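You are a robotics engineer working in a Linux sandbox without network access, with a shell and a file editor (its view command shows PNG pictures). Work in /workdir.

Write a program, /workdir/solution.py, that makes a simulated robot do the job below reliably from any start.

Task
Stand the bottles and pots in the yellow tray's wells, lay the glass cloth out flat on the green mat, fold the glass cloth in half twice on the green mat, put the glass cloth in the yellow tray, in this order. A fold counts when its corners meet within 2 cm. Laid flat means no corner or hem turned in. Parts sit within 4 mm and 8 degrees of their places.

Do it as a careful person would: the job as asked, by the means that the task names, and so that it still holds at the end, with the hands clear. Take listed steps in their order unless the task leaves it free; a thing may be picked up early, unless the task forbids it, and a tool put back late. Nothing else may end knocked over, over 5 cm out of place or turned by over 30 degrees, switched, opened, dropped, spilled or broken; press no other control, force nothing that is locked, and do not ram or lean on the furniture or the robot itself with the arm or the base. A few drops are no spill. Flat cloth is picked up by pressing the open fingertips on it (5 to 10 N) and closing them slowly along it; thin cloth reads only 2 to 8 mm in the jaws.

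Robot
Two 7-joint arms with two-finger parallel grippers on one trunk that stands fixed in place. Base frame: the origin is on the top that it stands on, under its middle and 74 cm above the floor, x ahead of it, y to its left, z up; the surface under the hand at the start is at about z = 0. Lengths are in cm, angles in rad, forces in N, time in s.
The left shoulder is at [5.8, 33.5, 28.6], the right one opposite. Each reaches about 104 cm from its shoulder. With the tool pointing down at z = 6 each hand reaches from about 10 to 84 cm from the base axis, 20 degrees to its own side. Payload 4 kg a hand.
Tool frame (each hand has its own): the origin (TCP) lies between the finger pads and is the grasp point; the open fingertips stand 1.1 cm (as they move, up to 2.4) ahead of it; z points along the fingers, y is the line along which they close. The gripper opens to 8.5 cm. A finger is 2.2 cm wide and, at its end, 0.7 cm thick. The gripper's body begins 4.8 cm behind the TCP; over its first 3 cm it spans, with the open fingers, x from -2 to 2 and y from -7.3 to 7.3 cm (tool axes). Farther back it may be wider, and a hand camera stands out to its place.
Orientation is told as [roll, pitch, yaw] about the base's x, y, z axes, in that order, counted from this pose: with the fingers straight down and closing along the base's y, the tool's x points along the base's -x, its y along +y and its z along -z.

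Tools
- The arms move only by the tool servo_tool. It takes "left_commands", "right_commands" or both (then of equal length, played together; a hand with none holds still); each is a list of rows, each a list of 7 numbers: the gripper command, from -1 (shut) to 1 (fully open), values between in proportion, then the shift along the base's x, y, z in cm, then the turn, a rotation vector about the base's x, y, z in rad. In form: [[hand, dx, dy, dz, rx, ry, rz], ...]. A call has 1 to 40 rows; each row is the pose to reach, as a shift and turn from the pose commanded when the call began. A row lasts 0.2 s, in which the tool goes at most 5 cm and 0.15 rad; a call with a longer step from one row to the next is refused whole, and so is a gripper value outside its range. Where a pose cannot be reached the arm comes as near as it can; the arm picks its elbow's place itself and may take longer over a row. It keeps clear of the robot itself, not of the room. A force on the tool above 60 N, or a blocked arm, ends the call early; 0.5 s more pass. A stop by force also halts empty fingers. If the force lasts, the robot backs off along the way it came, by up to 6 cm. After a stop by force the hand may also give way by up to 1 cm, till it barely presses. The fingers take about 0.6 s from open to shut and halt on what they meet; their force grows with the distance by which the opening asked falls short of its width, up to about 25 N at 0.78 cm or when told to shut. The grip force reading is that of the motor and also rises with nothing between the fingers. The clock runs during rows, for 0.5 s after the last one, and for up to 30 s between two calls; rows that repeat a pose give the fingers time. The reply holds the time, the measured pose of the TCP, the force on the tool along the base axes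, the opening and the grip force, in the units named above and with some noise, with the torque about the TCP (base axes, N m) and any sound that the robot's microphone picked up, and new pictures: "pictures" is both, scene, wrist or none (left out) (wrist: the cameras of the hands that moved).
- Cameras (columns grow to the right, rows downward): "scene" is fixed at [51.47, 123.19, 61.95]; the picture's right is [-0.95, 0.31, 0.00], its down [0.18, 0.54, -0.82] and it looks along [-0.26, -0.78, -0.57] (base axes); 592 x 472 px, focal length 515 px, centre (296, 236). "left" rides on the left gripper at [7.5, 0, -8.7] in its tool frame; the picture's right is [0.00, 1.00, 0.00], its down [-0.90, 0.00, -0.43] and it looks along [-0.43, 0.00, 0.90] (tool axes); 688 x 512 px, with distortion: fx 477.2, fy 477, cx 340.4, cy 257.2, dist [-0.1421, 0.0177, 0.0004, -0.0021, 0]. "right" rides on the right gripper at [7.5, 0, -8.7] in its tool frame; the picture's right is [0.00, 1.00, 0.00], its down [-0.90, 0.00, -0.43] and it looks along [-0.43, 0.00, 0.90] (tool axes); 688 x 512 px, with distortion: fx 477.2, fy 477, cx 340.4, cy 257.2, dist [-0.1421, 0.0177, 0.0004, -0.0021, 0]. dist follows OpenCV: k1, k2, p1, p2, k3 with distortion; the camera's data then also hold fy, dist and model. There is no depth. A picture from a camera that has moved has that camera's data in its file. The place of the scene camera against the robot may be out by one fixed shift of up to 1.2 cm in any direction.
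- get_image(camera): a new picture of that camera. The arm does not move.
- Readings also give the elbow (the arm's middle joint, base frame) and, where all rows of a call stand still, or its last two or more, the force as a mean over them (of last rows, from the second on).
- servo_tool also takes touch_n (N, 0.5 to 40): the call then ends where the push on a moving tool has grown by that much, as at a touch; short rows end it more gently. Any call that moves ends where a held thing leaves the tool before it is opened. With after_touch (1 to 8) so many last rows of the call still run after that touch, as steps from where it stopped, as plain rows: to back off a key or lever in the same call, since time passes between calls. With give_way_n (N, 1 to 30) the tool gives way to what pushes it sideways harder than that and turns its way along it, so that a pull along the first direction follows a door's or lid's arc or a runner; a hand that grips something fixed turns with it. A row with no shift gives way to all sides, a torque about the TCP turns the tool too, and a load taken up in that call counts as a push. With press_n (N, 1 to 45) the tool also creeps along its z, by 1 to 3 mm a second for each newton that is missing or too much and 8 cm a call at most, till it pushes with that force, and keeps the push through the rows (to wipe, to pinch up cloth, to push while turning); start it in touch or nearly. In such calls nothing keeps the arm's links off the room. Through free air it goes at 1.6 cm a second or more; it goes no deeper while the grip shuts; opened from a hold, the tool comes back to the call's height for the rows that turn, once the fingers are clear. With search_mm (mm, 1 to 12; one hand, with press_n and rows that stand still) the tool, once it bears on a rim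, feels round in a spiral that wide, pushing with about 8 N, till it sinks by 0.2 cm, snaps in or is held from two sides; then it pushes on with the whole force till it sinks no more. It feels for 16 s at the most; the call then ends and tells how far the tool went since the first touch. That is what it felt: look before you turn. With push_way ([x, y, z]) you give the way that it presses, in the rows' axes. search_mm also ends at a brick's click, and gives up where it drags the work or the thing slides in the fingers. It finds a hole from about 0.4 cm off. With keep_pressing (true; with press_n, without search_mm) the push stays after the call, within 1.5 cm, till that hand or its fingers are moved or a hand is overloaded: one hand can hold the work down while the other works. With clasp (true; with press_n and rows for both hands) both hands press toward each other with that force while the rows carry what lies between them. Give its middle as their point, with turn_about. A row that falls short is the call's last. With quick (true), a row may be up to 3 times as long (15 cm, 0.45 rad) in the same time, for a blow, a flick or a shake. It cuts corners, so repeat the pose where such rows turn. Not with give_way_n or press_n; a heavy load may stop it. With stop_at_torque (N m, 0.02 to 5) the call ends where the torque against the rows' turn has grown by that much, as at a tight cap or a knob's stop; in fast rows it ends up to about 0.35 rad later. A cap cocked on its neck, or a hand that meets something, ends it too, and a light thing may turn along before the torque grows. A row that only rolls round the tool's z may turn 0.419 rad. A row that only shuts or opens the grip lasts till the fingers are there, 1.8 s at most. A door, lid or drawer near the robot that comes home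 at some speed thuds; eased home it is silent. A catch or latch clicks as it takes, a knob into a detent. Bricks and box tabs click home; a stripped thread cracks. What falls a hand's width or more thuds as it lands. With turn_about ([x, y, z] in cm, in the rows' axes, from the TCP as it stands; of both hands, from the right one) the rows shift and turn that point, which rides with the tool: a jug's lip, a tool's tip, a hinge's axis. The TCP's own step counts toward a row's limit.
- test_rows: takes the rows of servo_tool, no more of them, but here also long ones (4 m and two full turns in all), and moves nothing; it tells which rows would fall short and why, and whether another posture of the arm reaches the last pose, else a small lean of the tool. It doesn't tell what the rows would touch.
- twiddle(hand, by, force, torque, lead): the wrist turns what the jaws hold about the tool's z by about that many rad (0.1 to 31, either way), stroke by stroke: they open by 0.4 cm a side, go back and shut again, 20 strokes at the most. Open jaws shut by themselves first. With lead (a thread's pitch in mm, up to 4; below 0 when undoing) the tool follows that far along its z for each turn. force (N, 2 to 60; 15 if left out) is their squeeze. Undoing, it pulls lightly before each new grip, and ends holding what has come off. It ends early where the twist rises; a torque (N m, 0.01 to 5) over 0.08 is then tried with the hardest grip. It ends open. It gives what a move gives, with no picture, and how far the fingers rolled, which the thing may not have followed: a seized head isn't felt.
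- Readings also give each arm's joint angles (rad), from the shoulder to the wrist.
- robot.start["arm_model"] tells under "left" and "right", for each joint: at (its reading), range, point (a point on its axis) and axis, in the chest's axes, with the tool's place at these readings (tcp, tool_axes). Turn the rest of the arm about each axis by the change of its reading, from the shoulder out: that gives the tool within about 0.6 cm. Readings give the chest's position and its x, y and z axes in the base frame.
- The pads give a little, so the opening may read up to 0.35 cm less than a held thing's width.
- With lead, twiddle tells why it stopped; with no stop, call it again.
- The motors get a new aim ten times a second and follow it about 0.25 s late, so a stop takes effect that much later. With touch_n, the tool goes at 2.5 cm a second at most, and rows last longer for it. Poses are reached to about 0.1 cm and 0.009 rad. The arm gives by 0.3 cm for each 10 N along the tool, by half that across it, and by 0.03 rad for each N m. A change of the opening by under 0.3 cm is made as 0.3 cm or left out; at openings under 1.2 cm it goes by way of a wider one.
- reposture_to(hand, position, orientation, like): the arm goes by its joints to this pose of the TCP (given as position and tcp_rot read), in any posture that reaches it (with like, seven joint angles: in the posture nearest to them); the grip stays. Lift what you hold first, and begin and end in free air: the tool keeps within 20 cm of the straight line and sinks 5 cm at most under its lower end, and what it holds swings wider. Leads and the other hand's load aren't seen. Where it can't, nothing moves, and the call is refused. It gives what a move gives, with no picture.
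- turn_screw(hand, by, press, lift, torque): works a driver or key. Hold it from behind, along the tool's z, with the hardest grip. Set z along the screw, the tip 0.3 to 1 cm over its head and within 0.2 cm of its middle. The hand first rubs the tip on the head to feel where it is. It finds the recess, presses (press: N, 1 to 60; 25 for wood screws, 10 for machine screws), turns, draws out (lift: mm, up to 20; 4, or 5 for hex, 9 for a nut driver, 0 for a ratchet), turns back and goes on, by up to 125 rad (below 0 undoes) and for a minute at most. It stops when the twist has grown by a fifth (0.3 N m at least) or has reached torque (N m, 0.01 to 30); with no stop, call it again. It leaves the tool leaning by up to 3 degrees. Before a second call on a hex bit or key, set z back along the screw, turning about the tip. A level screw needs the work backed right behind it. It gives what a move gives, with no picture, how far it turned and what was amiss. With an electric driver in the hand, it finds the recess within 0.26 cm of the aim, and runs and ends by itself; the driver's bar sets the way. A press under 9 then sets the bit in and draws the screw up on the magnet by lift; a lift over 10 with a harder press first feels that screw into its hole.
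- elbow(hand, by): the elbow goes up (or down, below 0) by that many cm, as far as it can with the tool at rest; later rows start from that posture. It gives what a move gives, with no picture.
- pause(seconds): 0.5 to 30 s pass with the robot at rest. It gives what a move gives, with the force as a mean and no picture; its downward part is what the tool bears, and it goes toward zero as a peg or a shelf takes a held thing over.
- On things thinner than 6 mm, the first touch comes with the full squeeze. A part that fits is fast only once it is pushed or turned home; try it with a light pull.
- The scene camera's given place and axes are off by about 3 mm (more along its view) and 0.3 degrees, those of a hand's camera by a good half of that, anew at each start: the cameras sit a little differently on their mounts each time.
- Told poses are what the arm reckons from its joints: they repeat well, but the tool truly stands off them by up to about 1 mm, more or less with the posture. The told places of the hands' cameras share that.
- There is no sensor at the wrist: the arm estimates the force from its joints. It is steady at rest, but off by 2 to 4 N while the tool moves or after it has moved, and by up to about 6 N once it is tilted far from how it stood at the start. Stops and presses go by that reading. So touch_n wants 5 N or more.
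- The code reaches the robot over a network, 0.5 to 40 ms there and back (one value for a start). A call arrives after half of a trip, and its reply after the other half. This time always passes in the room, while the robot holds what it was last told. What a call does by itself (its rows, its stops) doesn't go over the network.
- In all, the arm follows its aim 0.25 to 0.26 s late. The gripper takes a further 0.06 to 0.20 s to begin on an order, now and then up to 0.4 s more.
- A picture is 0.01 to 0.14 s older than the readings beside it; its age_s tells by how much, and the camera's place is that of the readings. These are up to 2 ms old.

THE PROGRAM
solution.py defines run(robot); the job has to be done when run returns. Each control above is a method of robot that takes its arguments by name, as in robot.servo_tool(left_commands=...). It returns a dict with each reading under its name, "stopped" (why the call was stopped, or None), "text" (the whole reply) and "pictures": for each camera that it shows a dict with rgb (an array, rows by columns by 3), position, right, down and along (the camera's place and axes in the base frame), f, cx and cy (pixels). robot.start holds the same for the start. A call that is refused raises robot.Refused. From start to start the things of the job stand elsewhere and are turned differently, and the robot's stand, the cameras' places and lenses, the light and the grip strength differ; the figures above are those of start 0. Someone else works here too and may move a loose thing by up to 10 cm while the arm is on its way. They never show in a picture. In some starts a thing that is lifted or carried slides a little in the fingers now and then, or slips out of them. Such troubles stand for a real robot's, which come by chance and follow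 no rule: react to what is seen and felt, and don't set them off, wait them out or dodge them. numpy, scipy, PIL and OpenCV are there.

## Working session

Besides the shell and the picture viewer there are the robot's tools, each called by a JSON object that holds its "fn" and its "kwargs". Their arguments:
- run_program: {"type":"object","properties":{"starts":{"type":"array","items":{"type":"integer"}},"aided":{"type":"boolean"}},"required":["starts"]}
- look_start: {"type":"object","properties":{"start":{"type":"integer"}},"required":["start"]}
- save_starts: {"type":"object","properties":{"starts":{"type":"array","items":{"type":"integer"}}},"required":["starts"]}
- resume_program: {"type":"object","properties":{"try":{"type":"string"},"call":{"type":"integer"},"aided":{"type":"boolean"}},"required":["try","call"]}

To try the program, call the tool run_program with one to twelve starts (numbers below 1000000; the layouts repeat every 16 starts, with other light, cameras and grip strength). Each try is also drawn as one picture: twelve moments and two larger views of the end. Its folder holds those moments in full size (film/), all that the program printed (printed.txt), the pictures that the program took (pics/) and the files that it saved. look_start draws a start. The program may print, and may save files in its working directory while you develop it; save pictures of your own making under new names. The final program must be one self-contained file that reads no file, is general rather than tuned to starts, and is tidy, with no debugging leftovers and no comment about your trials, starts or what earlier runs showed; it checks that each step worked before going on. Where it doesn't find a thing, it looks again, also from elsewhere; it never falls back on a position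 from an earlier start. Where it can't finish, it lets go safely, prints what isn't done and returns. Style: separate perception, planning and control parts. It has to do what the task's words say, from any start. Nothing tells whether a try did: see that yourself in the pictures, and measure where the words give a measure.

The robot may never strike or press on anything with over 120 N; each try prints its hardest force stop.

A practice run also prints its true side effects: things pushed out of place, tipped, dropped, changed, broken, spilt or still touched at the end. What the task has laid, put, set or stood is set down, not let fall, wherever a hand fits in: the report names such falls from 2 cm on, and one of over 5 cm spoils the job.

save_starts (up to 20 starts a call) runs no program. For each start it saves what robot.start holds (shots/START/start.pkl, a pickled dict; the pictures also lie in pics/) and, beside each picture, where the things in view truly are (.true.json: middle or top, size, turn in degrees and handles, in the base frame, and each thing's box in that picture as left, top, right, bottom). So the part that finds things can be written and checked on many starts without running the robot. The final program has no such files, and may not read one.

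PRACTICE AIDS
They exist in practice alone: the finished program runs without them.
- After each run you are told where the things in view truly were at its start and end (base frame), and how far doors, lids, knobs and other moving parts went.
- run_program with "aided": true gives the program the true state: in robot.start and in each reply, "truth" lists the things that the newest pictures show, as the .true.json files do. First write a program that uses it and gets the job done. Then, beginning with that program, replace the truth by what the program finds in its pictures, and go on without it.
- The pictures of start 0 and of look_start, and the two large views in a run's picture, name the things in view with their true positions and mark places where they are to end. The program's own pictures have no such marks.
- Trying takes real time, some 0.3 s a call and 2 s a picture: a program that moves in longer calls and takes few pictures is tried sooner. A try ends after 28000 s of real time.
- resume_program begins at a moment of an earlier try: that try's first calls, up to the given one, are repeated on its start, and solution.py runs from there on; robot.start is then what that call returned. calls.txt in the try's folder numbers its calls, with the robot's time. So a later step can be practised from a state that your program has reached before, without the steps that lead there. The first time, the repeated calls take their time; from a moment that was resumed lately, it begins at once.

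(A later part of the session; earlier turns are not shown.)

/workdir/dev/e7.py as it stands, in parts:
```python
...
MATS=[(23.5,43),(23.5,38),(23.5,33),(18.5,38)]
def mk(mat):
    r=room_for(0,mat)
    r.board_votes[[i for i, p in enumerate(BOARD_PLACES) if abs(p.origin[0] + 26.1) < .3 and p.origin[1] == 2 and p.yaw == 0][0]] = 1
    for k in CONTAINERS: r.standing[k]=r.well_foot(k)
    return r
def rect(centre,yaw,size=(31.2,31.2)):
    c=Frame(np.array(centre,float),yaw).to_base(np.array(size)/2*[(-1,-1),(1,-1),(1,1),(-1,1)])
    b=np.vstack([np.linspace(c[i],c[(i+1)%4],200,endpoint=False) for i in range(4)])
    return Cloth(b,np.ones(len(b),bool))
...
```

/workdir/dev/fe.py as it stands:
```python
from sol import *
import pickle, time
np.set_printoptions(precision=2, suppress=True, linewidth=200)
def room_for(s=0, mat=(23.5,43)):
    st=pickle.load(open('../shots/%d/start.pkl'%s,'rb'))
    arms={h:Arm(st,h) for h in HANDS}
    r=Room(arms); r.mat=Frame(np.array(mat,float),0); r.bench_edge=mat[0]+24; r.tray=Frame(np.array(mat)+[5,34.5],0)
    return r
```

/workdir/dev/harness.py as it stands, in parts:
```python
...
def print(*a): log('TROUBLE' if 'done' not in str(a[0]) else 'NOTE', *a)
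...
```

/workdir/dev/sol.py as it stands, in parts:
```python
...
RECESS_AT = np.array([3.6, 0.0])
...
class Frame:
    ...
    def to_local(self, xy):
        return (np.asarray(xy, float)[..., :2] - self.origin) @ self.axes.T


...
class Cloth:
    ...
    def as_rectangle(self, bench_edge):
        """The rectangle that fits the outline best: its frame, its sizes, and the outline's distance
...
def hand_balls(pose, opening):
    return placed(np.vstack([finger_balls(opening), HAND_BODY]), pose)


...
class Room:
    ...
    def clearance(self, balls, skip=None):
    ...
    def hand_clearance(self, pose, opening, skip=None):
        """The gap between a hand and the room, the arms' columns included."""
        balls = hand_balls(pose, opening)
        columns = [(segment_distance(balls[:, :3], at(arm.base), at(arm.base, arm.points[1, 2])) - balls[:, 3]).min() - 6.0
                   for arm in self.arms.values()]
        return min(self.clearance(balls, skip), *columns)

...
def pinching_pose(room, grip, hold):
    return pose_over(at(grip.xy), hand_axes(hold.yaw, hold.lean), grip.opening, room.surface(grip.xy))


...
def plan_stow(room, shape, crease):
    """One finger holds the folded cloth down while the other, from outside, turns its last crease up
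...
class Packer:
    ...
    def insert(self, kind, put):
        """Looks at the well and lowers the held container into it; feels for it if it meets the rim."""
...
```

```bash
cd /workdir; cat src/35_cloth_perception.py src/60_control.py; cat dev/harness.py dev/t_var.py dev/e7.py; cat /tmp/t.py
```

```text
Tip = namedtuple('Tip', 'xy inward angle square hems')
Rectangle = namedtuple('Rectangle', 'frame size corners misfit blunt')


class Cloth:
    """The cloth's outline from above, anticlockwise, with its tips. A square tip is a true corner;
    its hems are the two straight edges that leave it, as (direction, length)."""

    STEP = 0.2

    def __init__(self, border, free):
        lengths = np.r_[0, np.cumsum(norm(np.diff(border, axis=0, append=border[:1])))]
        where = np.searchsorted(lengths, np.arange(0, lengths[-1], self.STEP / 4), 'right') - 1
        points, self.sure = gaussian_filter1d(border[where], 3, axis=0, mode='wrap')[::4], free[where[::4]]
        if cross2(points, np.roll(points, -1, 0)).sum() < 0:
            points, self.sure = points[::-1], self.sure[::-1]
        wedges = cross2(points, np.roll(points, -1, 0))
        self.points, self.area = points, wedges.sum() / 2
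        self.centre = wedges @ (points + np.roll(points, -1, 0)) / (6 * self.area)
        ahead, behind = (np.roll(points, round(k / self.STEP), 0) - points for k in (-2.5, 2.5))
        angles = np.arctan2(cross2(ahead, behind), (ahead * behind).sum(1)) % (2 * np.pi)
        self.tips = [self.tip_at(i) for i in np.flatnonzero(angles < 2.45)
                     if angles[i] <= angles[self.stretch(i, -2, 2)].min() and self.sure[self.stretch(i, -2.5, 2.5)].all()]
        self.corners = [tip for tip in self.tips if tip.square]

    def stretch(self, i, start, end):
        step = 1 if end > start else -1
        return (i + np.arange(round(start / self.STEP), round(end / self.STEP) + step, step)) % len(self.points)

    def tip_at(self, i):
        (p, d, bent_ahead), (q, e, bent_behind) = (fit_line(self.points[self.stretch(i, 0.6 * s, 4.5 * s)]) for s in (1, -1))
        apex, angle = lines_meet(p, d, q, e), np.arctan2(cross2(d, e), d @ e) % (2 * np.pi)
        blunt = norm(self.points[self.stretch(i, -1, 1)] - apex).min()
        square = abs(angle - np.pi / 2) < 0.22 and blunt < 0.55 and max(bent_ahead, bent_behind) < 0.22
        hems = []
        for s, along in ((1, d), (-1, e)):
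            edge = self.points[self.stretch(i, s, s * CLOTH_SIDE)] - apex
            astray = np.r_[np.abs(cross2(edge, along)) > 0.4 + 0.08 * np.abs(edge @ along), True]
            hems.append((along, 1 + self.STEP * np.argmax(astray)))
        return Tip(apex if square else self.points[i], unit(d + e), angle, square, hems)

    def as_rectangle(self, bench_edge):
        """The rectangle that fits the outline best: its frame, its sizes, and the outline's distance
        from it at worst and at each corner. A flat cloth's front hem may be cut off at the bench's edge."""
        points = self.points[self.sure]
        centre, size, degrees = cv2.minAreaRect(self.points.astype(np.float32))
        cut_off = min(size) > CLOTH_SIDE - 3 and np.mean(self.points[:, 0] > bench_edge - 0.9) > 0.05

        def misfit(v):
            return np.r_[box_distance(Frame(v[:2], v[2]).to_local(points), v[3:] / 2), cut_off * 3 * (v[3] - v[4])]

        fit = least_squares(misfit, [*centre, np.radians(degrees), *size], loss='soft_l1', f_scale=0.2)
        quarters = round(fit.x[2] / (np.pi / 2))
        frame, size = Frame(fit.x[:2], fit.x[2] - quarters * np.pi / 2), np.roll(fit.x[3:], quarters)
        corners = frame.to_base(size / 2 * [(-1, -1), (1, -1), (1, 1), (-1, 1)])
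        blunt = [self.distance(np.minimum(corner, [bench_edge - 0.3, np.inf])) for corner in corners]
        return Rectangle(frame, size, corners, np.abs(fit.fun[:-1]).max(), np.array(blunt))

    def nearest(self, xy):
        return self.points[np.argmin(norm(self.points - xy))]

    def facing(self, way, least):
        """The clearly seen points at which the outline faces that way."""
        along = np.roll(self.points, -3, 0) - np.roll(self.points, 3, 0)
        return self.points[self.sure & (cross2(way, along) > least * norm(along))]

    def locate(self, edge, within):
        """Where this outline has an edge that was seen before, or None."""
        found = [tip.xy for tip in self.tips if edge.is_tip and norm(tip.xy - edge.xy) < within and tip.inward @ edge.inward > 0.7] \
            or [xy for xy in self.facing(-edge.inward, 0.3) if norm(xy - edge.xy) < within]
        return min(found, key=lambda xy: norm(xy - edge.xy), default=None)

    def lies_like(self, earlier):
        """Whether the clearly seen part of this outline keeps to an earlier one."""
        return self.sure.sum() > 20 and np.median([abs(earlier.distance(xy)) for xy in self.points[self.sure][::3]]) < 0.8

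    def distance(self, xy):
        """Below zero inside the outline."""
        return -cv2.pointPolygonTest(self.points.astype(np.float32), (float(xy[0]), float(xy[1])), True)


def cloth_patch(colour, seen, grid):
    """The largest pale patch, with the blue stripe that crosses it."""
    redder, bluer, brighter = np.moveaxis(colour, -1, 0)
    pale = seen & (redder > 0.16) & (redder < 0.5) & (woodiness(colour) < 0.45) & (brighter > -0.7)
    core = largest_patch(cv2.morphologyEx(pale.astype(np.uint8), cv2.MORPH_OPEN, grid.disc(0.6)))
    if not core.any():
        return core
    light = np.median(brighter[core > 0])
    stripe = seen & (bluer > 0.22) & (redder <= 0.2) & (brighter > light - 0.45)
    broad = cv2.morphologyEx(pale.astype(np.uint8), cv2.MORPH_OPEN, grid.disc(0.4))
    stripe &= cv2.morphologyEx(broad, cv2.MORPH_CLOSE, grid.disc(0.8)) > 0
    body = largest_patch(cv2.morphologyEx(broad | stripe, cv2.MORPH_CLOSE, grid.disc(0.3)))
    fringe = (cv2.dilate(body.astype(np.uint8), grid.disc(0.6)) > 0) & pale & (brighter > light - 0.35)
    return largest_patch(cv2.morphologyEx((body | fringe).astype(np.uint8), cv2.MORPH_OPEN, grid.disc(0.1))) > 0


def find_cloth(view, cloth_ground, centre, reach=45.0):
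    """The cloth as the picture shows it on the part of the bench where it can lie, or None."""
    grid = Grid.around(centre, reach, 0.1)
    colour, seen = view.top_map(grid, MAT_TOP + 0.1)
    seen &= cloth_ground(grid.xy)
    patch = cloth_patch(colour, seen, grid)
    if patch.sum() * grid.step ** 2 < min(60, 0.1 * reach ** 2):
        return None
    return Cloth(*border_of(patch, seen, grid))

# ======================================================================================
# Control
# ======================================================================================

ROW_TIME = 0.2


def grip_command(opening):
    return float(np.clip(2 * opening / OPEN - 1, -1, 1))


class Rig:
    """The robot: moves in absolute poses, and pictures with the robot's own parts masked."""

    def __init__(self, robot):
        self.robot, self.state = robot, robot.start
        self.arms = {hand: Arm(robot.start, hand) for hand in HANDS}
        self.room = Room(self.arms)
        self.aim = {hand: self.pose(hand) for hand in HANDS}
        self.asked = {hand: 0.0 if self.opening(hand) < 1 else self.opening(hand) for hand in HANDS}
        self.mount_error = {hand: np.zeros(6) for hand in HANDS}
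        self.mat_colour = dict.fromkeys(HANDS, USUAL_MAT_COLOUR)

    def pose(self, hand):
        axes = Rotation.from_euler('xyz', self.state[hand + '_tcp_rot']).as_matrix() @ FINGERS_DOWN
        return np.array(self.state[hand + '_position'], float), axes

    def joints(self, hand):
        return np.array(self.state[hand + '_joint angles'], float)

    def opening(self, hand):
        return float(self.state[hand + '_opening'])

    def look(self, hand, target=None):
        """A picture in which the robot is masked, but for the parts that lie beyond the target."""
        view = View(self.robot.get_image(camera=hand)['pictures'][hand], self.mount_error[hand])
        view.hide(placed(finger_balls(self.opening(hand)) + [0, 0, 0, 0.2], self.pose(hand)))
        for name, arm in self.arms.items():
            view.hide(arm.column_balls(), np.inf if target is None else norm(target - view.eye))
            view.hide(arm.link_balls(self.joints(name)) if name == hand else arm.balls(self.joints(name), self.opening(name)))
        green = view.green_colour()
        if green is not None:
            self.mat_colour[hand] = green
        view.balance(self.mat_colour[hand])
        return view

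    def send(self, rows, **options):
        """One call: rows is {hand: [(pose, opening), ...]}. Tells whether it ran to its end."""
        commands = {hand + '_commands': [[grip_command(opening), *map(float, pose[0] - self.aim[hand][0]),
                                          *map(float, turn_between(self.aim[hand][1], pose[1]))]
                                         for pose, opening in steps] for hand, steps in rows.items()}
        try:
            self.state = self.robot.servo_tool(**commands, **options)
        except self.robot.Refused as why:
            raise Trouble(f'a move was refused ({why})')
        arrived = not self.state['stopped']
        for hand, steps in rows.items():
            goal, self.asked[hand] = steps[-1]
            position, axes = self.pose(hand)
            miss = norm(position - goal[0])
            if 'press_n' not in options and (miss > 0.8 or norm(turn_between(axes, goal[1])) > 0.06):
                arrived = False
            self.aim[hand] = goal if arrived and miss < 0.15 else (position, axes)
        return arrived

    def play(self, rows, **options):
        """Any number of rows, in as many calls as they need."""
        while len(next(iter(rows.values()))):
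            count = min(40, *[sum(np.cumprod([norm(turn_between(self.aim[hand][1], pose[1])) < 2.6 for pose, _ in steps]))
                              for hand, steps in rows.items()])
            if not self.send({hand: steps[:count] for hand, steps in rows.items()}, **options):
                return False
            rows = {hand: steps[count:] for hand, steps in rows.items()}
        return True

    def try_move(self, paths, speed=20.0, opening=None, **options):
        """Moves each hand through its poses, all hands in step. Tells whether they arrived."""
        rows, now = {hand: [] for hand in paths}, dict(self.aim)
        for goals in zip(*paths.values()):
            legs = {hand: (now[hand], goal) for hand, goal in zip(paths, goals)}
            count = max(len(between(*leg, speed * ROW_TIME, 0.13)) for leg in legs.values())
            for hand, (start, goal) in legs.items():
                spin = turn_between(start[1], goal[1])
                rows[hand] += [((start[0] + s * (goal[0] - start[0]), Rotation.from_rotvec(s * spin).as_matrix() @ start[1]),
                                self.asked[hand] if opening is None else opening) for s in np.arange(1, count + 1) / count]
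                now[hand] = goal
        return self.play(rows, **options)

    def move(self, paths, speed=20.0, opening=None, **options):
        if not self.try_move(paths, speed, opening, **options):
            raise Trouble(f'a hand did not get there ({self.state["stopped"] or "out of reach"})')

    def shift(self, hands, by, speed=20.0, opening=None):
        self.move({hand: [(self.aim[hand][0] + by, self.aim[hand][1])] for hand in hands}, speed, opening)

    def fingers(self, hands, openings, **options):
        """Takes the fingers through the openings, one to a row, with the hands at rest."""
        return self.send({hand: [(self.aim[hand], opening) for opening in openings] for hand in hands}, **options)

    def rise(self, hand, opening=None):
        if self.aim[hand][0][2] < SAFE_HEIGHT - 1:
            self.try_move({hand: [at_safe_height(self.aim[hand])]}, opening=opening)

    def roll(self, hand, by):
        position, axes = self.aim[hand]
        steps = np.linspace(0, by, 2 + int(abs(by) / 0.38))[1:]
        self.play({hand: [((position, axes @ turn(UP, step)), self.asked[hand]) for step in steps]})

    def swing_is_clear(self, hand, start, end):
        other = HANDS[hand == HANDS[0]]
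        return self.room.swing_is_clear(hand, start, end, self.arms[other].balls(self.joints(other), self.opening(other)))

    def way_is_clear(self, hand, pose):
        joints = self.arms[hand].posture(at_safe_height(pose))
        return joints is not None and self.swing_is_clear(hand, self.joints(hand), joints)

    def reposture(self, hand, joints):
        """One leg of a swing; by plain rows where the robot finds no way of its own."""
        arm, now = self.arms[hand], self.joints(hand)
        position, axes = arm.forward(joints)[0]
        angles = Rotation.from_matrix(axes @ FINGERS_DOWN).as_euler('xyz')
        try:
            self.state = self.robot.reposture_to(hand=hand, position=position.tolist(), orientation=angles.tolist(), like=joints.tolist())
            self.aim[hand] = self.pose(hand)
        except self.robot.Refused:
            if self.swing_is_clear(hand, now, joints):
                self.try_move({hand: [arm.forward(step)[0] for step in np.linspace(now, joints, 9)[1:]]})
        if norm(self.aim[hand][0] - position) > 1:
            raise Trouble(f'the {hand} arm found no way')

    def swing(self, hand, joints):
        """Goes straight to a posture, in legs that keep the tool near a straight line."""
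        arm, now = self.arms[hand], self.joints(hand)
        rolled = np.r_[now[:6], joints[6]]
        if abs(joints[6] - now[6]) > 1 and self.swing_is_clear(hand, now, rolled) and self.swing_is_clear(hand, rolled, joints):
            self.roll(hand, (joints[6] - now[6]) * np.sign(arm.pivots[6] @ arm.tool[1][:, 2]))
        for step in np.linspace(self.joints(hand), joints, 2 + int(np.abs(joints - now)[:6].max() / 1.2))[1:]:
            self.reposture(hand, step)

    def travel(self, hand, pose, opening=OPEN):
        """Takes a hand up, over by its joints, and down to the pose. With no opening it keeps its grip."""
        high = at_safe_height(pose)
        joints = self.arms[hand].posture(high)
        if joints is None:
            raise Trouble(f'the {hand} arm cannot reach {np.round(pose[0])}')
        self.rise(hand)
        if not self.swing_is_clear(hand, self.joints(hand), joints):
            for end in (self.joints(hand), joints):
                self.swing(hand, np.r_[0.6 * end[0], 0.25, 0, 1.4, 0, 1.2, end[6]])
        self.swing(hand, joints)
        if pose[0][2] < high[0][2] or (opening is not None and abs(self.opening(hand) - opening) > 0.3):
            self.move({hand: [pose]}, opening=opening)



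# ---------------------------------------------------------------- development harness
import builtins as _bi, time as _time, traceback as _tb, pickle as _pk
np.set_printoptions(precision=2, suppress=True, linewidth=200)
_LOG = open('log.txt', 'a'); _T0 = _time.time(); _S = {'t': 0, 'n': 0, 'truth': {}, 'k': 0}
def log(*a):
    _bi.print('[%3d %.0f/%.0f]' % (_S['n'], _S['t'], _time.time() - _T0), *a, file=_LOG, flush=True)
_ARM = {'left': {'at': [-0.42132, 0.4482, 0.39008, 1.32279, -0.16773, 1.40237, -2.33717], 'range': [[-3.05433, 3.05433], [-2.19911, 2.19911], [-3.05433, 3.05433], [0.03491, 2.53073], [-3.05433, 3.05433], [-2.04204, 2.04204], [-3.05433, 3.05433]], 'point': [[6.0, 33.0, -12.83], [5.78, 33.49, 0.0], [13.84, 37.8, 18.96], [22.6, 41.08, 37.82], [37.29, 55.44, 34.23], [44.55, 62.95, 32.46], [44.56, 62.94, 15.71]], 'axis': [[0.0, 0.0, -1.0], [-0.409, 0.9125, 0.0], [0.3954, 0.1772, 0.9012], [-0.6909, 0.7039, 0.1648], [0.6837, 0.7103, -0.1672], [-0.7204, 0.6935, 0.0002], [0.0001, 0.0004, -1.0]], 'slides': [False, False, False, False, False, False, False], 'tcp': [44.56, 62.95, 1.51], 'tool_axes': [[-1.0, 0.0001, -0.0001], [0.0001, 1.0, 0.0004], [0.0001, 0.0004, -1.0]]}, 'right': {'at': [0.8861, 0.40108, 0.05637, 1.23325, -0.02129, 1.50639, 2.30872], 'range': [[-3.05433, 3.05433], [-2.19911, 2.19911], [-3.05433, 3.05433], [0.03491, 2.53073], [-3.05433, 3.05433], [-2.04204, 2.04204], [-3.05433, 3.05433]], 'point': [[6.0, -33.0, -12.83], [6.42, -33.34, 0.0], [12.11, -27.38, 19.37], [16.83, -20.59, 38.73], [30.35, -4.77, 37.4], [37.45, 3.06, 36.73], [37.47, 3.08, 19.99]], 'axis': [[0.0, 0.0, 1.0], [-0.7746, 0.6325, 0.0], [-0.2469, -0.3024, -0.9206], [-0.7405, 0.6717, -0.022], [-0.6715, -0.7383, 0.063], [-0.7398, 0.6728, -0.0008], [-0.0016, -0.0005, 1.0]], 'slides':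 [False, False, False, False, False, False, False], 'tcp': [37.49, 3.09, 5.78], 'tool_axes': [[-1.0, 0.0002, -0.0016], [0.0002, 1.0, 0.0005], [0.0016, 0.0005, -1.0]]}}
class Spy:
    def __init__(self, robot):
        self.r = robot; self.start = robot.start; self.Refused = robot.Refused
        self.note(robot.start)
        _S['key'] = round(truth('hardener bottle').get('centre', [0, 0])[1] * 10)
        self.resumed = robot.start.get('time', 0) > 1
        if 'arm_model' not in self.start: self.start = dict(self.start, arm_model=_ARM)
    def note(self, r):
        _S['t'] = r.get('time', _S['t'])
        if 'left_joint angles' in r: _S['joints'] = r['left_joint angles'], r['right_joint angles']
        if isinstance(r.get('truth'), list):
            for t in r['truth']:
                _S['truth'][t['name'] + ('_top' if 'top' in t else '')] = t
    def __getattr__(self, name):
        def call(**kw):
            try:
                r = getattr(self.r, name)(**kw)
            except self.r.Refused as e:
                log('REFUSED', name, e, kw if name != 'servo_tool' else '', _S.get('joints')); raise
            if name != 'test_rows': _S['n'] += 1
            self.note(r)
            extra = [l for l in r['text'].split('\n') if any(w in l for w in ('reach', 'sound', 'heard', 'left the', 'search', 'felt', 'slid', 'slip'))]
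            if r.get('stopped') or extra:
                log('  .', name, str(r.get('stopped'))[:95], ' | '.join(extra)[:200], r.get('left_position'), r.get('right_position'))
            return r
        return call
def truth(name):
    return _S['truth'].get(name, {})
def _short(v):
    if isinstance(v, Container): return v.name
    if isinstance(v, Frame): return 'F(%s %.3f)' % (v.origin, v.yaw)
    if isinstance(v, View): return 'view'
    if callable(v): return 'f'
    if isinstance(v, Cloth): return 'cloth'
    if isinstance(v, np.ndarray): return str(v) if v.size < 9 else 'arr'
    if isinstance(v, (float, np.floating)): return '%.2f' % v
    if isinstance(v, (tuple, list, set)): return '(' + ', '.join(_short(x) for x in list(v)[:6]) + ')'
    if isinstance(v, dict): return '{' + ', '.join('%s: %s' % (_short(k), _short(x)) for k, x in v.items()) + '}'
    return str(v)[:100]
def trace(owner, name, skip=0, after=None):
    f = owner[name] if isinstance(owner, dict) else getattr(owner, name)
    def g(*a, **k):
        try:
            r = f(*a, **k)
        except Trouble as e:
            log(name, 'TROUBLE', e); raise
        log(name, _short(a[skip:]), '->', _short(r), after(a, r) if after else '')
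        return r
    if isinstance(owner, dict): owner[name] = g
    else: setattr(owner, name, g)
_look = Rig.look
def _spy_look(self, hand, target=None):
    v = _look(self, hand, target)
    _S['k'] += 1; v.k = _S['k']
    ok, clear = cv2.imencode('.png', v.clear)
    ok, rgb = cv2.imencode('.png', v.rgb)
    _pk.dump(dict(rgb=rgb, clear=clear, axes=v.axes, eye=v.eye, focal=v.focal, centre=v.centre, dist=v.dist, mat_colour=self.mat_colour[hand], n=_S['n'], hand=hand,
                  truth=dict(_S['truth']), poses={h: self.pose(h) for h in HANDS}, openings={h: self.opening(h) for h in HANDS}, mat=self.room.mat and (self.room.mat.origin, self.room.mat.yaw), edge=self.room.bench_edge), open('v%03d.pkl' % v.k, 'wb'))
    return v
Rig.look = _spy_look
G = globals()
for n in ('find_mat', 'find_tray', 'mount_error_from'): trace(G, n, 1)
trace(G, 'plan_holds', 1)
for n in ('take', 'insert', 'put_aside', 'bring_out'):
    trace(Packer, n, 1, lambda a, r: (a[0].rig.opening('left'), a[0].rig.pose('left')[0], [(truth(k.name).get('centre'), truth(k.name).get('tilt')) for k in a if isinstance(k, Container)]))
def cloth_truth():
    t = truth('glass cloth'); return (t.get('lies_open'), t.get('own_corners'))
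trace(Folder, 'look_at_cloth', 1, lambda a, r: ('v%d' % _S['k'], int(r.area), len(r.corners), _short(tuple(r.as_rectangle(a[0].room.bench_edge))[:2] + tuple(r.as_rectangle(a[0].room.bench_edge))[3:]), cloth_truth()))
trace(Folder, 'look_closely', 3, lambda a, r: 'v%d' % _S['k'])
_plan_lay = plan_lay
def plan_lay(room, pickup, goals, descent):
    t = _time.time(); r = _plan_lay(room, pickup, goals, descent)
    log('PICKUP', pickup.name.replace(' ', '_'), bool(r), [g[0].xy for g in pickup.grips], r and _short(r[1]), '%.1fs' % (_time.time() - t))
    return r
def snap(rig, hand, tag):
    rig.look(hand)
    log('SNAP', 'v%d' % _S['k'], tag, rig.opening(hand), rig.pose(hand)[0], cloth_truth())
_perform = Folder.perform
def _spy_perform(self, plan, *a, **k):
    if plan: log('PERFORM', {h: (_short(p.grip.xy), _short(p.hold), _short(p.poses[-1][0]), _short(p.poses[-1][1][:2, 2])) for h, p in plan[0].items()})
    return _perform(self, plan, *a, **k)
Folder.perform = _spy_perform
_pinch = Folder.pinch
def _spy_pinch(self, parts):
    try: return _pinch(self, parts)
    finally:
        log('PINCH', [self.rig.opening(h) for h in parts])
        if SNAPS:
            for h in parts: snap(self.rig, h, 'pinched-' + h[0])
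Folder.pinch = _spy_pinch
_unpinch = Folder.unpinch
def _spy_unpinch(self, parts):
    if SNAPS:
        for h in parts: snap(self.rig, h, 'landed-' + h[0])
    _unpinch(self, parts)
Folder.unpinch = _spy_unpinch
_persist = persist
def print(*a): log('TROUBLE' if 'done' not in str(a[0]) else 'NOTE', *a)
def persist(step, recover, tries):
    if step.__qualname__.startswith('Folder'): log('BEGUN'); tries = CLOTH_TRIES
    return _persist(step, recover, tries)
CLOTH_TRIES = 40
_run = run
def run(robot):
    try: _run(Spy(robot))
    except Exception: log(_tb.format_exc())
trace(Scout, 'check_wells', 1, lambda a, r: (len(a[0].packed), [(truth(k.name).get('centre'), truth(k.name).get('tilt')) for k in CONTAINERS]))
def resumed(robot, mat, mount=(0, 0, 0)):
    spy = Spy(robot); scout = Scout(Rig(spy)); room = scout.room
    room.mat = Frame(np.array(mat, float), 0); room.bench_edge = mat[0] + 24; room.tray = Frame(np.array(mat) + [5, 34.5], 0)
    room.board_votes[[i for i, p in enumerate(BOARD_PLACES) if abs(p.origin[0] + 26.1) < .3 and p.origin[1] == 2 and p.yaw == 0][0]] = 1
    scout.packed = set(CONTAINERS)
    for k in CONTAINERS: room.standing[k] = room.well_foot(k)
    scout.rig.mount_error['left'] = np.r_[mount, 0, 0, 0][:6]
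    log('BEGUN')
    return scout

def gaps():
    c = np.array(truth('glass cloth').get('own_corners', np.zeros((4, 3))))
    return np.sort(cdist(c, c)[np.triu_indices(4, 1)]), c[:, 2]
_let_go = Folder.let_go
def _spy_let_go(self, hands):
    _let_go(self, hands)
    if SNAPS:
        for h in hands: snap(self.rig, h, 'risen-' + h[0])
Folder.let_go = _spy_let_go
SNAPS = False
trace(Folder, 'folds_seen', 9, lambda a, r: 'gaps %s z %s' % gaps())

_iron = Folder.iron
def _spy_iron(self, parts):
    log('IRON', {h: (_short(p.grip.xy), _short(p.hold)) for h, p in parts.items()}); _iron(self, parts)
Folder.iron = _spy_iron
import os as _os, re as _re
_m = _re.search(r'start(\d+)', _os.getcwd()); START = int(_m.group(1)) if _m else -1
CLOTH_TRIES = 15
def _vary():
    global OVER_EDGE
    OVER_EDGE = variant(3) != 0
    log('NOTE edge', OVER_EDGE)
_advance = Folder.advance
def _adv(self):
    if not hasattr(self, 'varied'): self.varied = True; _vary()
    return _advance(self)
_adv.__qualname__ = 'Folder.advance'
Folder.advance = _adv
_fs = Folder.folds_seen
def _fs2(self, shape):
    if self.folds > 0 and norm(shape.frame.origin - self.room.tray.origin) > 12:
        c = np.array(truth('glass cloth')['own_corners']); log('FOLDED', self.folds, gaps()[0], c.tolist())
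        try: self.scout.overview(shape.frame.origin, 30, 0.3); state(self.rig, 'close%d' % self.folds, 'left')
        except Trouble: pass
    return _fs(self, shape)
Folder.folds_seen = _fs2
from fe import *
MATS=[(23.5,43),(23.5,38),(23.5,33),(18.5,38)]
def mk(mat):
    r=room_for(0,mat)
    r.board_votes[[i for i, p in enumerate(BOARD_PLACES) if abs(p.origin[0] + 26.1) < .3 and p.origin[1] == 2 and p.yaw == 0][0]] = 1
    for k in CONTAINERS: r.standing[k]=r.well_foot(k)
    return r
def rect(centre,yaw,size=(31.2,31.2)):
    c=Frame(np.array(centre,float),yaw).to_base(np.array(size)/2*[(-1,-1),(1,-1),(1,1),(-1,1)])
    b=np.vstack([np.linspace(c[i],c[(i+1)%4],200,endpoint=False) for i in range(4)])
    return Cloth(b,np.ones(len(b),bool))
def show(name,plan,t):
    if not plan: print('  ',name,'NONE %.1fs'%(time.time()-t)); return
    print('  ',name,plan[1].origin,'%.2f'%plan[1].yaw,{h[0]:'%s c%.2f lean%.2f end%s'%(p.grip.xy,heading(p.grip.closing),p.hold.lean,p.poses[-1][1][:2,2]) for h,p in plan[0].items()},'%.1fs'%(time.time()-t))
if __name__=='__main__':
  for mat in MATS:
    r=mk(mat); print(mat)
    r.cloth=c=rect((30,mat[1]-35),0.3); t=time.time(); p=plan_spreading(r,hem_pickups(c)); show('hem',p,t)
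    r.cloth=c=rect(p[1].to_base((15.6,0)),0.05); t=time.time(); p2=plan_spreading(r,hem_pickups(c)); show('again',p2,t)
    t=time.time(); p=plan_first_fold(r,c.as_rectangle(r.bench_edge)); show('f1',p,t)
    if not p: continue
    r.cloth=c=rect(p[1].to_base((6.6,0)),0.03,(15.8,31.4)); t=time.time(); p=plan_second_fold(r,c.as_rectangle(r.bench_edge),-direction(p[1].yaw)); show('f2',p,t)
    if not p: continue
    r.cloth=c=rect(p[1].to_base((6,0)),0.03,(15.8,15.9)); t=time.time(); p=plan_stow(r,c.as_rectangle(r.bench_edge),-direction(p[1].yaw)); show('stow',p,t)
import sys; sys.path.insert(0,'/workdir/dev')
from e7 import *
import sol
r=mk(MATS[0]); r.cloth=c=rect((34.3,33.9),0.03,(15.8,15.9))
o=sol.can_press
def cp(room,hand,grip,hold):
    pose=pinching_pose(room,grip,hold); v=o(room,hand,grip,hold); print(hand,grip.xy,hold,v,room.hand_clearance(pose,grip.opening)); return v
sol.can_press=cp
plan_stow(r,c.as_rectangle(r.bench_edge),np.array([0,1.]))
```

```bash
cd /workdir; cat src/70_job_containers.py; cat dev/xlib.py dev/ed.py dev/build.sh
```

```text
# ======================================================================================
# The job: looking round
# ======================================================================================

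class Scout:
    """Finds the things on the bench with the left hand's camera, and keeps the room up to date."""

    def __init__(self, rig):
        self.rig, self.room = rig, rig.room
        self.packed = set()

    def overview(self, xy, height=52.0, slant=0.4, opening=OPEN):
        """A picture of the bench round xy."""
        arm = self.rig.arms['left']
        poses = [camera_over(np.asarray(xy, float), height - lower, np.pi + aside, slant + steeper)
                 for lower in (0, 6, 12) for steeper in (0, -0.15, 0.15, -0.3) for aside in (0, 0.5, -0.5)]
        for pose in poses:
            joints = arm.posture(pose)
            if joints is not None and self.room.clearance(arm.balls(joints, OPEN)) > 4:
                self.rig.travel('left', pose, opening)
                return self.rig.look('left')
        raise Trouble(f'no view of {np.round(xy)}')

    def park(self, hand):
        """Takes a hand out to its own side; the other one goes first if it bars the way."""
        rig, other = self.rig, HANDS[hand == HANDS[0]]
        poses = {name: (at(rig.arms[name].base + out, 30), hand_axes(np.pi)) for name, out in zip(HANDS, ([34, 22], [32, -12]))}
        if norm(rig.aim[hand][0] - poses[hand][0]) > 1:
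            rig.rise(hand)
            rig.rise(other)
            if not rig.way_is_clear(hand, poses[hand]) and rig.way_is_clear(other, poses[other]):
                rig.travel(other, poses[other])
            rig.travel(hand, poses[hand])

    def find_the_mat(self):
        base = self.rig.arms['left'].base
        for offset in ((20, 5), (20, 25), (20, -15), (30, 5)):
            view = self.overview(base + offset, 58, 0.3)
            self.room.mat = find_mat(view)
            if self.room.mat is not None:
                self.room.bench_edge = find_bench_edge(view, self.room.mat)
                self.room.board_votes += board_votes(view, self.room.mat)
                return
        raise Trouble('the green mat is not to be seen')

    def search_spots(self, first):
        """Places to look at: the one nearest to the likely place, then all along the bench."""
        spots = [(-5, 32), (-10, -34), (-2, 0), (-13, 38), (-14, -26), (5, 42), (3, -45), (-20, -42), (-20, 28)]
        return sorted(self.room.mat.to_base(spots), key=lambda spot: norm(spot - first))

    def survey(self, xy, opening=OPEN):
        """Takes over what an overview shows; gives the names of the things found."""
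        view, room, found = self.overview(xy, opening=opening), self.room, set()
        room.board_votes += board_votes(view, room.mat)
        room.cloth = find_cloth(view, room.cloth_ground, xy) or room.cloth
        tray = find_tray(view)
        if tray is not None:
            room.tray = tray
            found.add('tray')
        for kind in CONTAINERS:
            xy = None if kind in self.packed else find_standing(view, kind, room.on_bench, room.cloth)
            if xy is not None:
                room.standing[kind] = at(xy, room.surface(xy))
                found.add(kind.name)
            elif kind in self.packed:
                room.standing[kind] = room.well_foot(kind)
        return found

    def find_the_tray(self, opening=OPEN):
        guess = self.room.tray.origin if self.room.tray else self.room.mat.to_base((-5, 32))
        if not any('tray' in self.survey(spot, opening) for spot in self.search_spots(guess)):
            raise Trouble('the yellow tray is not to be seen')

    def check_wells(self):
        """Looks down into the tray, and takes over which containers stand in their wells."""
        self.find_the_tray()
        tray = self.room.tray
        view = self.overview(tray.to_base((CONTAINERS[0].well_at[0], 0)), 36, 0.2)
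        caps = {kind: find_cap(view, kind, self.room.well_foot(kind)[:2], TRAY_FLOOR) for kind in CONTAINERS}
        self.packed = {kind for kind, xy in caps.items() if xy is not None and norm(xy - self.room.well_foot(kind)[:2]) < 0.7}

    def find_container(self, kind):
        guess = self.room.standing.pop(kind, at(self.room.mat.to_base((-10, -34))))[:2]
        if not any(kind.name in self.survey(spot) for spot in self.search_spots(guess)):
            raise Trouble(f'the {kind.name} is not to be seen')

    def bare_spots(self, near, opening=OPEN):
        spots = find_bare_spots(self.overview(near, opening=opening), near, self.room.on_bench)
        return [at(spot, self.room.surface(spot)) for spot in spots]

    def look_round(self):
        self.park('right')
        self.find_the_mat()
        self.calibrate()
        return True

    def calibrate(self):
        """Finds how the left camera sits on its mount, from three views of the wells."""
        self.find_the_tray()
        tray = self.room.tray
        middle = tray.to_base((CONTAINERS[0].well_at[0], 0))
        views = [self.overview(middle - [3, 0], 58, 0.28)]
        for yaw in (tray.yaw + np.pi, tray.yaw):
            self.rig.travel('left', (at(middle + 2.5 * direction(yaw), 13.0), hand_axes(yaw)))
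            views.append(self.rig.look('left'))
        result = mount_error_from(views, tray)
        if result is None:
            raise Trouble('the wells did not show clearly')
        self.rig.mount_error['left'] = self.rig.mount_error['left'] + result[0]
        self.room.tray = result[1]


# ======================================================================================
# The job: bottles and pots
# ======================================================================================

class Packer:
    """Stands the containers in their wells."""

    def __init__(self, scout):
        self.scout, self.rig, self.room = scout, scout.rig, scout.room
        self.attempts = dict.fromkeys(CONTAINERS, 0)
        self.tray_in_doubt = False
        self.taken = None   # the hand, the container and the hold, from the grip until it is let go

    def holds(self, hand, kind):
        return abs(self.rig.opening(hand) - kind.grip_width + 0.15) < 0.5

    def check_hold(self, hand, kind):
        if not self.holds(hand, kind):
            raise Trouble(f'the {kind.name} is not in the hand')

    def take(self, hand, kind, hold, opening):
        rig, foot = self.rig, self.room.standing[kind]
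        rig.travel(hand, backed(holding_pose(kind, foot, hold), 11.0), opening)
        for back in (kind.height - kind.grip_height + 2.6 + kind.radius * abs(np.sin(hold.lean)), 0.0):
            xy = find_cap(rig.look(hand, foot + kind.height * UP), kind, foot[:2], foot[2])
            if xy is None:
                raise Trouble(f'the {kind.name} is no longer where it stood')
            foot = self.room.standing[kind] = at(xy, foot[2])
            pose = backed(holding_pose(kind, foot, hold), back)
            rig.move({hand: [backed(pose, (pose[0] - rig.aim[hand][0]) @ pose[1][:, 2])]})
            rig.move({hand: [pose]}, speed=10, **({} if back else {'touch_n': 10}))
        rig.fingers([hand], [kind.grip_width + 0.6, kind.grip_width - 1.2, kind.grip_width - 1.2])
        self.taken = hand, kind, hold
        self.check_hold(hand, kind)

    def carry(self, hand, kind, take, end, put):
        way = plan_carry(self.room, hand, kind, self.room.standing[kind], take, end, put)
        if way is None:
            self.rig.travel(hand, holding_pose(kind, end, put), None)
        else:
            self.rig.move({hand: way[:1]}, speed=10)
            self.rig.move({hand: way[1:]}, speed=15)
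        self.check_hold(hand, kind)

    def let_go(self, hand, kind, foot):
        self.rig.fingers([hand], [kind.grip_width + 1.2] * 2)
        self.room.standing[kind], self.taken = foot, None
        self.rig.move({hand: [backed(self.rig.aim[hand], kind.height - kind.grip_height + 6)]}, speed=12)

    def set_down(self, hand, kind, foot, put):
        self.rig.try_move({hand: [raised(holding_pose(kind, foot, put), -0.1)]}, speed=4, touch_n=5)
        self.let_go(hand, kind, foot)

    def lookout(self, kind, put):
        """Where to hold a container so that the camera sees its well beside it."""
        return at(self.room.well_foot(kind)[:2] + direction(put.yaw) * (kind.radius + 1.0), TRAY_TOP + 2.5)

    def insert(self, kind, put):
        """Looks at the well and lowers the held container into it; feels for it if it meets the rim."""
        rig, self.tray_in_doubt = self.rig, True
        expected = self.room.well_foot(kind)[:2]
        xy = find_well(rig.look('left'), kind, expected)
        if xy is None:
            raise Trouble(f'the well of the {kind.name} is no longer where it was')
        well, depth = at(xy, TRAY_FLOOR), TRAY_TOP - TRAY_FLOOR
        seated = holding_pose(kind, well, put)
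        rig.move({'left': [(at(seated[0], rig.aim['left'][0][2]), seated[1]), raised(seated, depth + 1.5)]}, speed=10)
        rig.try_move({'left': [raised(seated, -0.1)]}, speed=2.5, touch_n=6)
        on_rim = rig.pose('left')[0][2] > seated[0][2] + 0.6 * depth
        if on_rim:
            rig.fingers(['left'], [rig.asked['left']] * 3, press_n=8, search_mm=4, push_way=[0, 0, -1])
        self.check_hold('left', kind)
        if rig.pose('left')[0][2] > seated[0][2] + 0.6 * depth:
            raise Trouble(f'the {kind.name} did not find its well')
        self.let_go('left', kind, well)
        self.tray_in_doubt = on_rim or norm(xy - expected) > 0.4

    def put_aside(self, hand, kind, hold):
        """Stands a held container on a bare spot, or else on what is right under it."""
        rig = self.rig
        try:
            rig.rise(hand)
            for spot in self.scout.bare_spots(self.room.mat.to_base((10, 8 if hand == 'left' else -25)), None)[:12]:
                put = plan_put(self.room, hand, kind, spot, hold.lean)
                if put is not None:
                    rig.travel(hand, raised(holding_pose(kind, spot, put[1]), 3), None)
                    return self.set_down(hand, kind, spot, put[1])
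        except Trouble as trouble:
            print(trouble)
        position, axes = rig.aim[hand]
        rig.try_move({hand: [(at(position, kind.grip_height), axes)]}, speed=4, touch_n=5)
        self.let_go(hand, kind, at(position))

    def recover(self):
        """Leaves both hands empty and lifted."""
        taken, self.taken = self.taken, None
        if taken and self.holds(*taken[:2]):
            self.put_aside(*taken)
        elif taken:
            self.rig.fingers(taken[:1], [taken[1].grip_width + 1.2] * 2)
        for hand in HANDS:
            if self.rig.aim[hand][0][2] < 12:
                self.rig.try_move({hand: [backed(self.rig.aim[hand], 6)]}, speed=10)
            self.rig.rise(hand)

    def bring_out(self, kind):
        """Moves a container out of a tight place, with whichever hand gets at it."""
        foot = self.room.standing[kind]
        spots = self.scout.bare_spots(self.room.mat.to_base((5, -18 if foot[1] < self.room.mat.origin[1] else 12)))
        spots = [spot for spot in spots if 24 < norm(spot[:2] - self.rig.arms['left'].base) < 60]
        for hand in HANDS[::-1]:
            for spot in [spot for spot in spots if norm(spot[:2] - self.rig.arms[hand].base) < 68][:2]:
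                plan = plan_holds(self.room, hand, kind, foot, spot)
                if plan is not None:
                    take, put, opening = plan
                    if hand == 'right':
                        self.scout.park('left')
                    self.take(hand, kind, take, opening)
                    self.carry(hand, kind, take, spot + 2 * UP, put)
                    self.set_down(hand, kind, spot, put)
                    return self.scout.park('right')
        raise Trouble(f'no room to take the {kind.name}')

    def advance(self):
        """Works on the next container that is not in its well. Tells whether all are seen to be in."""
        if len(self.scout.packed) == len(CONTAINERS):
            self.scout.check_wells()
            return len(self.scout.packed) == len(CONTAINERS)
        kind = min((kind for kind in CONTAINERS if kind not in self.scout.packed), key=self.attempts.get)
        self.attempts[kind] += 1
        self.pack(kind)
        return False

    def pack(self, kind):
        """Stands a container in its well, or first brings it out of a place where that cannot be done."""
        room = self.room
        if self.tray_in_doubt:
            self.scout.find_the_tray()
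        self.scout.find_container(kind)
        plan = plan_holds(room, 'left', kind, room.standing[kind], room.well_foot(kind))
        if plan is None:
            return self.bring_out(kind)
        take, put, opening = plan
        self.take('left', kind, take, opening)
        self.carry('left', kind, take, self.lookout(kind, put), put)
        del room.standing[kind]
        self.insert(kind, put)
        self.scout.packed.add(kind)


def corners(rig, tag='', hand='left'):
    rig.look(hand)
    c = np.array(truth('glass cloth')['own_corners'])
    log('SNAP', 'v%d' % _S['k'], tag or '-', rig.opening(hand), ' '.join('(%.1f,%.1f,%.1f)' % tuple(p) for p in c))
    return c
def scene(rig, tag):
    cv2.imwrite('scene_%s.png' % tag, rig.robot.get_image(camera='scene')['pictures']['scene']['rgb'][..., ::-1])
def do_cloth(folder, n):
    for k in range(n):
        try:
            if folder.advance(): log('DONE'); return
        except Trouble as e:
            log('TROUBLE', e)
    folder.look_at_cloth()
def variant(n, name='q'):
    import random
    try:
        p = '/workdir/dev/queue_' + name
        k = len(open(p).read()); open(p, 'a').write('x'); log('NOTE queue', k)
    except Exception as e:
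        k = random.SystemRandom().randrange(n); log('NOTE random', k, e)
    return k % n
def side_camera(rig, xy=(36, 5), yaw=np.pi / 2, z=12):
    axes = np.column_stack([UP, np.cross(at(direction(yaw)), UP), at(direction(yaw))])
    rig.travel('right', (at(xy, z), axes))
def state(rig, tag, hand='right'):
    rig.look(hand); c = np.array(truth('glass cloth')['own_corners'])
    log('SNAP', 'v%d' % _S['k'], tag, '%.2f' % rig.opening('left'), 'gap %.1f' % gaps()[0][-1], ' '.join('(%.1f,%.1f,%.1f)' % tuple(p) for p in c))
def filmed(f, every):
    follow = f.follow
    def g(paths, speed):
        n = len(next(iter(paths.values())))
        marks = sorted(set([int(round(s * n)) for s in every] + [0, n]))
        for a, b in zip(marks, marks[1:]):
            follow({h: p[a:b] for h, p in paths.items()}, speed); state(f.rig, 'way%d' % b)
    f.follow = g
def tb(rig, tag, T, hand='right'):
    rig.look(hand); c = np.array(truth('glass cloth')['own_corners']); B = [i for i in range(4) if i not in T]
    log('SNAP', 'v%d' % _S['k'], tag, 'gap %.1f' % gaps()[0][-1], 'T-B', c[T].mean(0) - c[B].mean(0), 'pairs %.1f %.1f' % (norm(c[T[0]] - c[T[1]]), norm(c[B[0]] - c[B[1]])), ' '.join('(%.1f,%.1f,%.1f)' % tuple(p) for p in c))
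def sub(f,a,b):
    s=open(f).read(); assert s.count(a)>=1,(f,a); open(f,'w').write(s.replace(a,b,1))
def cut(f,a,b,new):
    s=open(f).read(); i=s.index(a); j=s.index(b,i) if b else len(s); open(f,'w').write(s[:i]+new+s[j:])
HD,GE,PE,CP,PL,P,CT,JC,J,H,X=['/workdir/'+f for f in ('src/10_head.py','src/20_geometry.py','src/30_perception.py','src/35_cloth_perception.py','src/40_planning.py','src/50_cloth_planning.py','src/60_control.py','src/70_job_containers.py','src/80_job_cloth.py','dev/harness.py','dev/xlib.py')]
#!/bin/bash
cd /workdir
if [ -z "$1" ]; then cat src/*.py > solution.py; else cat src/*.py dev/harness.py dev/xlib.py dev/$1.py > solution.py; fi
cat src/*.py > dev/sol.py
python3 -m py_compile solution.py && python3 dev/fake.py | grep -v '\[\]$' | grep -v "\['STEP', 'yaw'\]" | cut -c1-200; date
```

```bash
cd /workdir; cat src/*.py > dev/sol.py; cd dev; cat > /tmp/t.py <<'E'
import sys; sys.path.insert(0,'/workdir/dev')
from e7 import *
import sol
r=mk(MATS[0]); r.cloth=c=rect((34.3,33.9),0.03,(15.8,15.9))
o=sol.can_press
def cp(room,hand,grip,hold):
    pose=pinching_pose(room,grip,hold); v=o(room,hand,grip,hold)
    b=hand_balls(pose,grip.opening); cl=[room.clearance(x[None]) for x in b]; k=np.argmin(cl)
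    print(hand,grip.xy,hold,v,room.hand_clearance(pose,grip.opening), b[k], room.tray.to_local(b[k])-RECESS_AT, pose[0]); return v
sol.can_press=cp
plan_stow(r,c.as_rectangle(r.bench_edge),np.array([0,1.]))
E
python3 /tmp/t.py | head -30
```

```text
left [34.12 39.75] Hold(yaw=np.float64(-3.1115518136557596), lean=0.0) True 15.818939026784719 [34.45 45.56  8.46  1.5 ] [  2.35 -31.94] [34.12 39.75  2.16]
left [32.1  82.95] Hold(yaw=np.float64(-3.141592653589793), lean=0.0) False -0.14933506150301734 [32.4  86.75  2.3   0.7 ] [0.3  9.25] [32.1  82.95  1.86]
left [32.1  82.95] Hold(yaw=np.float64(-3.141592653589793), lean=-0.25) False -0.07357826266194967 [32.96 86.75  2.43  0.7 ] [0.86 9.25] [32.56 82.95  2.07]
left [32.1  82.95] Hold(yaw=np.float64(-3.141592653589793), lean=0.25) False -0.07357826266194967 [31.24 86.75  2.43  0.7 ] [-0.86  9.25] [31.64 82.95  2.07]
left [32.1  82.95] Hold(yaw=np.float64(-3.141592653589793), lean=-0.45) False -0.0809992372997328 [33.37 86.75  2.42  0.7 ] [1.27 9.25] [32.91 82.95  2.15]
left [32.1  82.95] Hold(yaw=np.float64(-3.141592653589793), lean=0.45) False -0.0809992372997328 [30.83 86.75  2.42  0.7 ] [-1.27  9.25] [31.29 82.95  2.15]
left [32.1  82.95] Hold(yaw=np.float64(-3.141592653589793), lean=-0.6) False -0.14933506150692533 [33.65 86.75  2.35  0.7 ] [1.55 9.25] [33.15 82.95  2.16]
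left [32.1  82.95] Hold(yaw=np.float64(-3.141592653589793), lean=0.6) False -0.1493350614972051 [30.55 86.75  2.35  0.7 ] [-1.55  9.25] [31.05 82.95  2.16]
left [34.12 39.75] Hold(yaw=np.float64(-3.1115518136557596), lean=0.0) True 15.818939026784719 [34.45 45.56  8.46  1.5 ] [  2.35 -31.94] [34.12 39.75  2.16]
left [26.65 77.5 ] Hold(yaw=np.float64(-1.5707963267948961), lean=0.0) False -0.1493350615025253 [22.85 77.8   2.3   0.7 ] [-9.25  0.3 ] [26.65 77.5   1.86]
left [26.65 77.5 ] Hold(yaw=np.float64(-1.5707963267948961), lean=-0.25) False -0.07357826266194967 [22.85 78.36  2.43  0.7 ] [-9.25  0.86] [26.65 77.96  2.07]
left [26.65 77.5 ] Hold(yaw=np.float64(-1.5707963267948961), lean=0.25) False -0.07357826266194967 [22.85 76.64  2.43  0.7 ] [-9.25 -0.86] [26.65 77.04  2.07]
left [26.65 77.5 ] Hold(yaw=np.float64(-1.5707963267948961), lean=-0.45) False -0.0809992372997328 [22.85 78.77  2.42  0.7 ] [-9.25  1.27] [26.65 78.31  2.15]
left [26.65 77.5 ] Hold(yaw=np.float64(-1.5707963267948961), lean=0.45) False -0.0809992372997328 [22.85 76.23  2.42  0.7 ] [-9.25 -1.27] [26.65 76.69  2.15]
left [26.65 77.5 ] Hold(yaw=np.float64(-1.5707963267948961), lean=-0.6) False -0.14933506150447928 [22.85 79.05  2.35  0.7 ] [-9.25  1.55] [26.65 78.55  2.16]
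left [26.65 77.5 ] Hold(yaw=np.float64(-1.5707963267948961), lean=0.6) False -0.14933506149962272 [22.85 75.95  2.35  0.7 ] [-9.25 -1.55] [26.65 76.45  2.16]
left [34.12 39.75] Hold(yaw=np.float64(-3.1115518136557596), lean=0.0) True 15.818939026784719 [34.45 45.56  8.46  1.5 ] [  2.35 -31.94] [34.12 39.75  2.16]
left [32.1  72.05] Hold(yaw=np.float64(4.440892098500626e-16), lean=0.0) False -0.14933506150206521 [32.4  68.25  2.3   0.7 ] [ 0.3  -9.25] [32.1  72.05  1.86]
left [32.1  72.05] Hold(yaw=np.float64(4.440892098500626e-16), lean=-0.25) False -0.07357826266194967 [31.24 68.25  2.43  0.7 ] [-0.86 -9.25] [31.64 72.05  2.07]
left [32.1  72.05] Hold(yaw=np.float64(4.440892098500626e-16), lean=0.25) False -0.07357826266194967 [32.96 68.25  2.43  0.7 ] [ 0.86 -9.25] [32.56 72.05  2.07]
left [32.1  72.05] Hold(yaw=np.float64(4.440892098500626e-16), lean=-0.45) False -1.145160035105422 [19.22 71.15  7.15  1.5 ] [-12.88  -6.35] [31.29 72.05  2.15]
left [32.1  72.05] Hold(yaw=np.float64(4.440892098500626e-16), lean=0.45) False -0.0809992372997328 [33.37 68.25  2.42  0.7 ] [ 1.27 -9.25] [32.91 72.05  2.15]
left [32.1  72.05] Hold(yaw=np.float64(4.440892098500626e-16), lean=-0.6) False -1.9777897226196917 [17.66 71.15  6.32  1.5 ] [-14.44  -6.35] [31.05 72.05  2.16]
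left [32.1  72.05] Hold(yaw=np.float64(4.440892098500626e-16), lean=0.6) False -0.14933506150206521 [33.65 68.25  2.35  0.7 ] [ 1.55 -9.25] [33.15 72.05  2.16]
```

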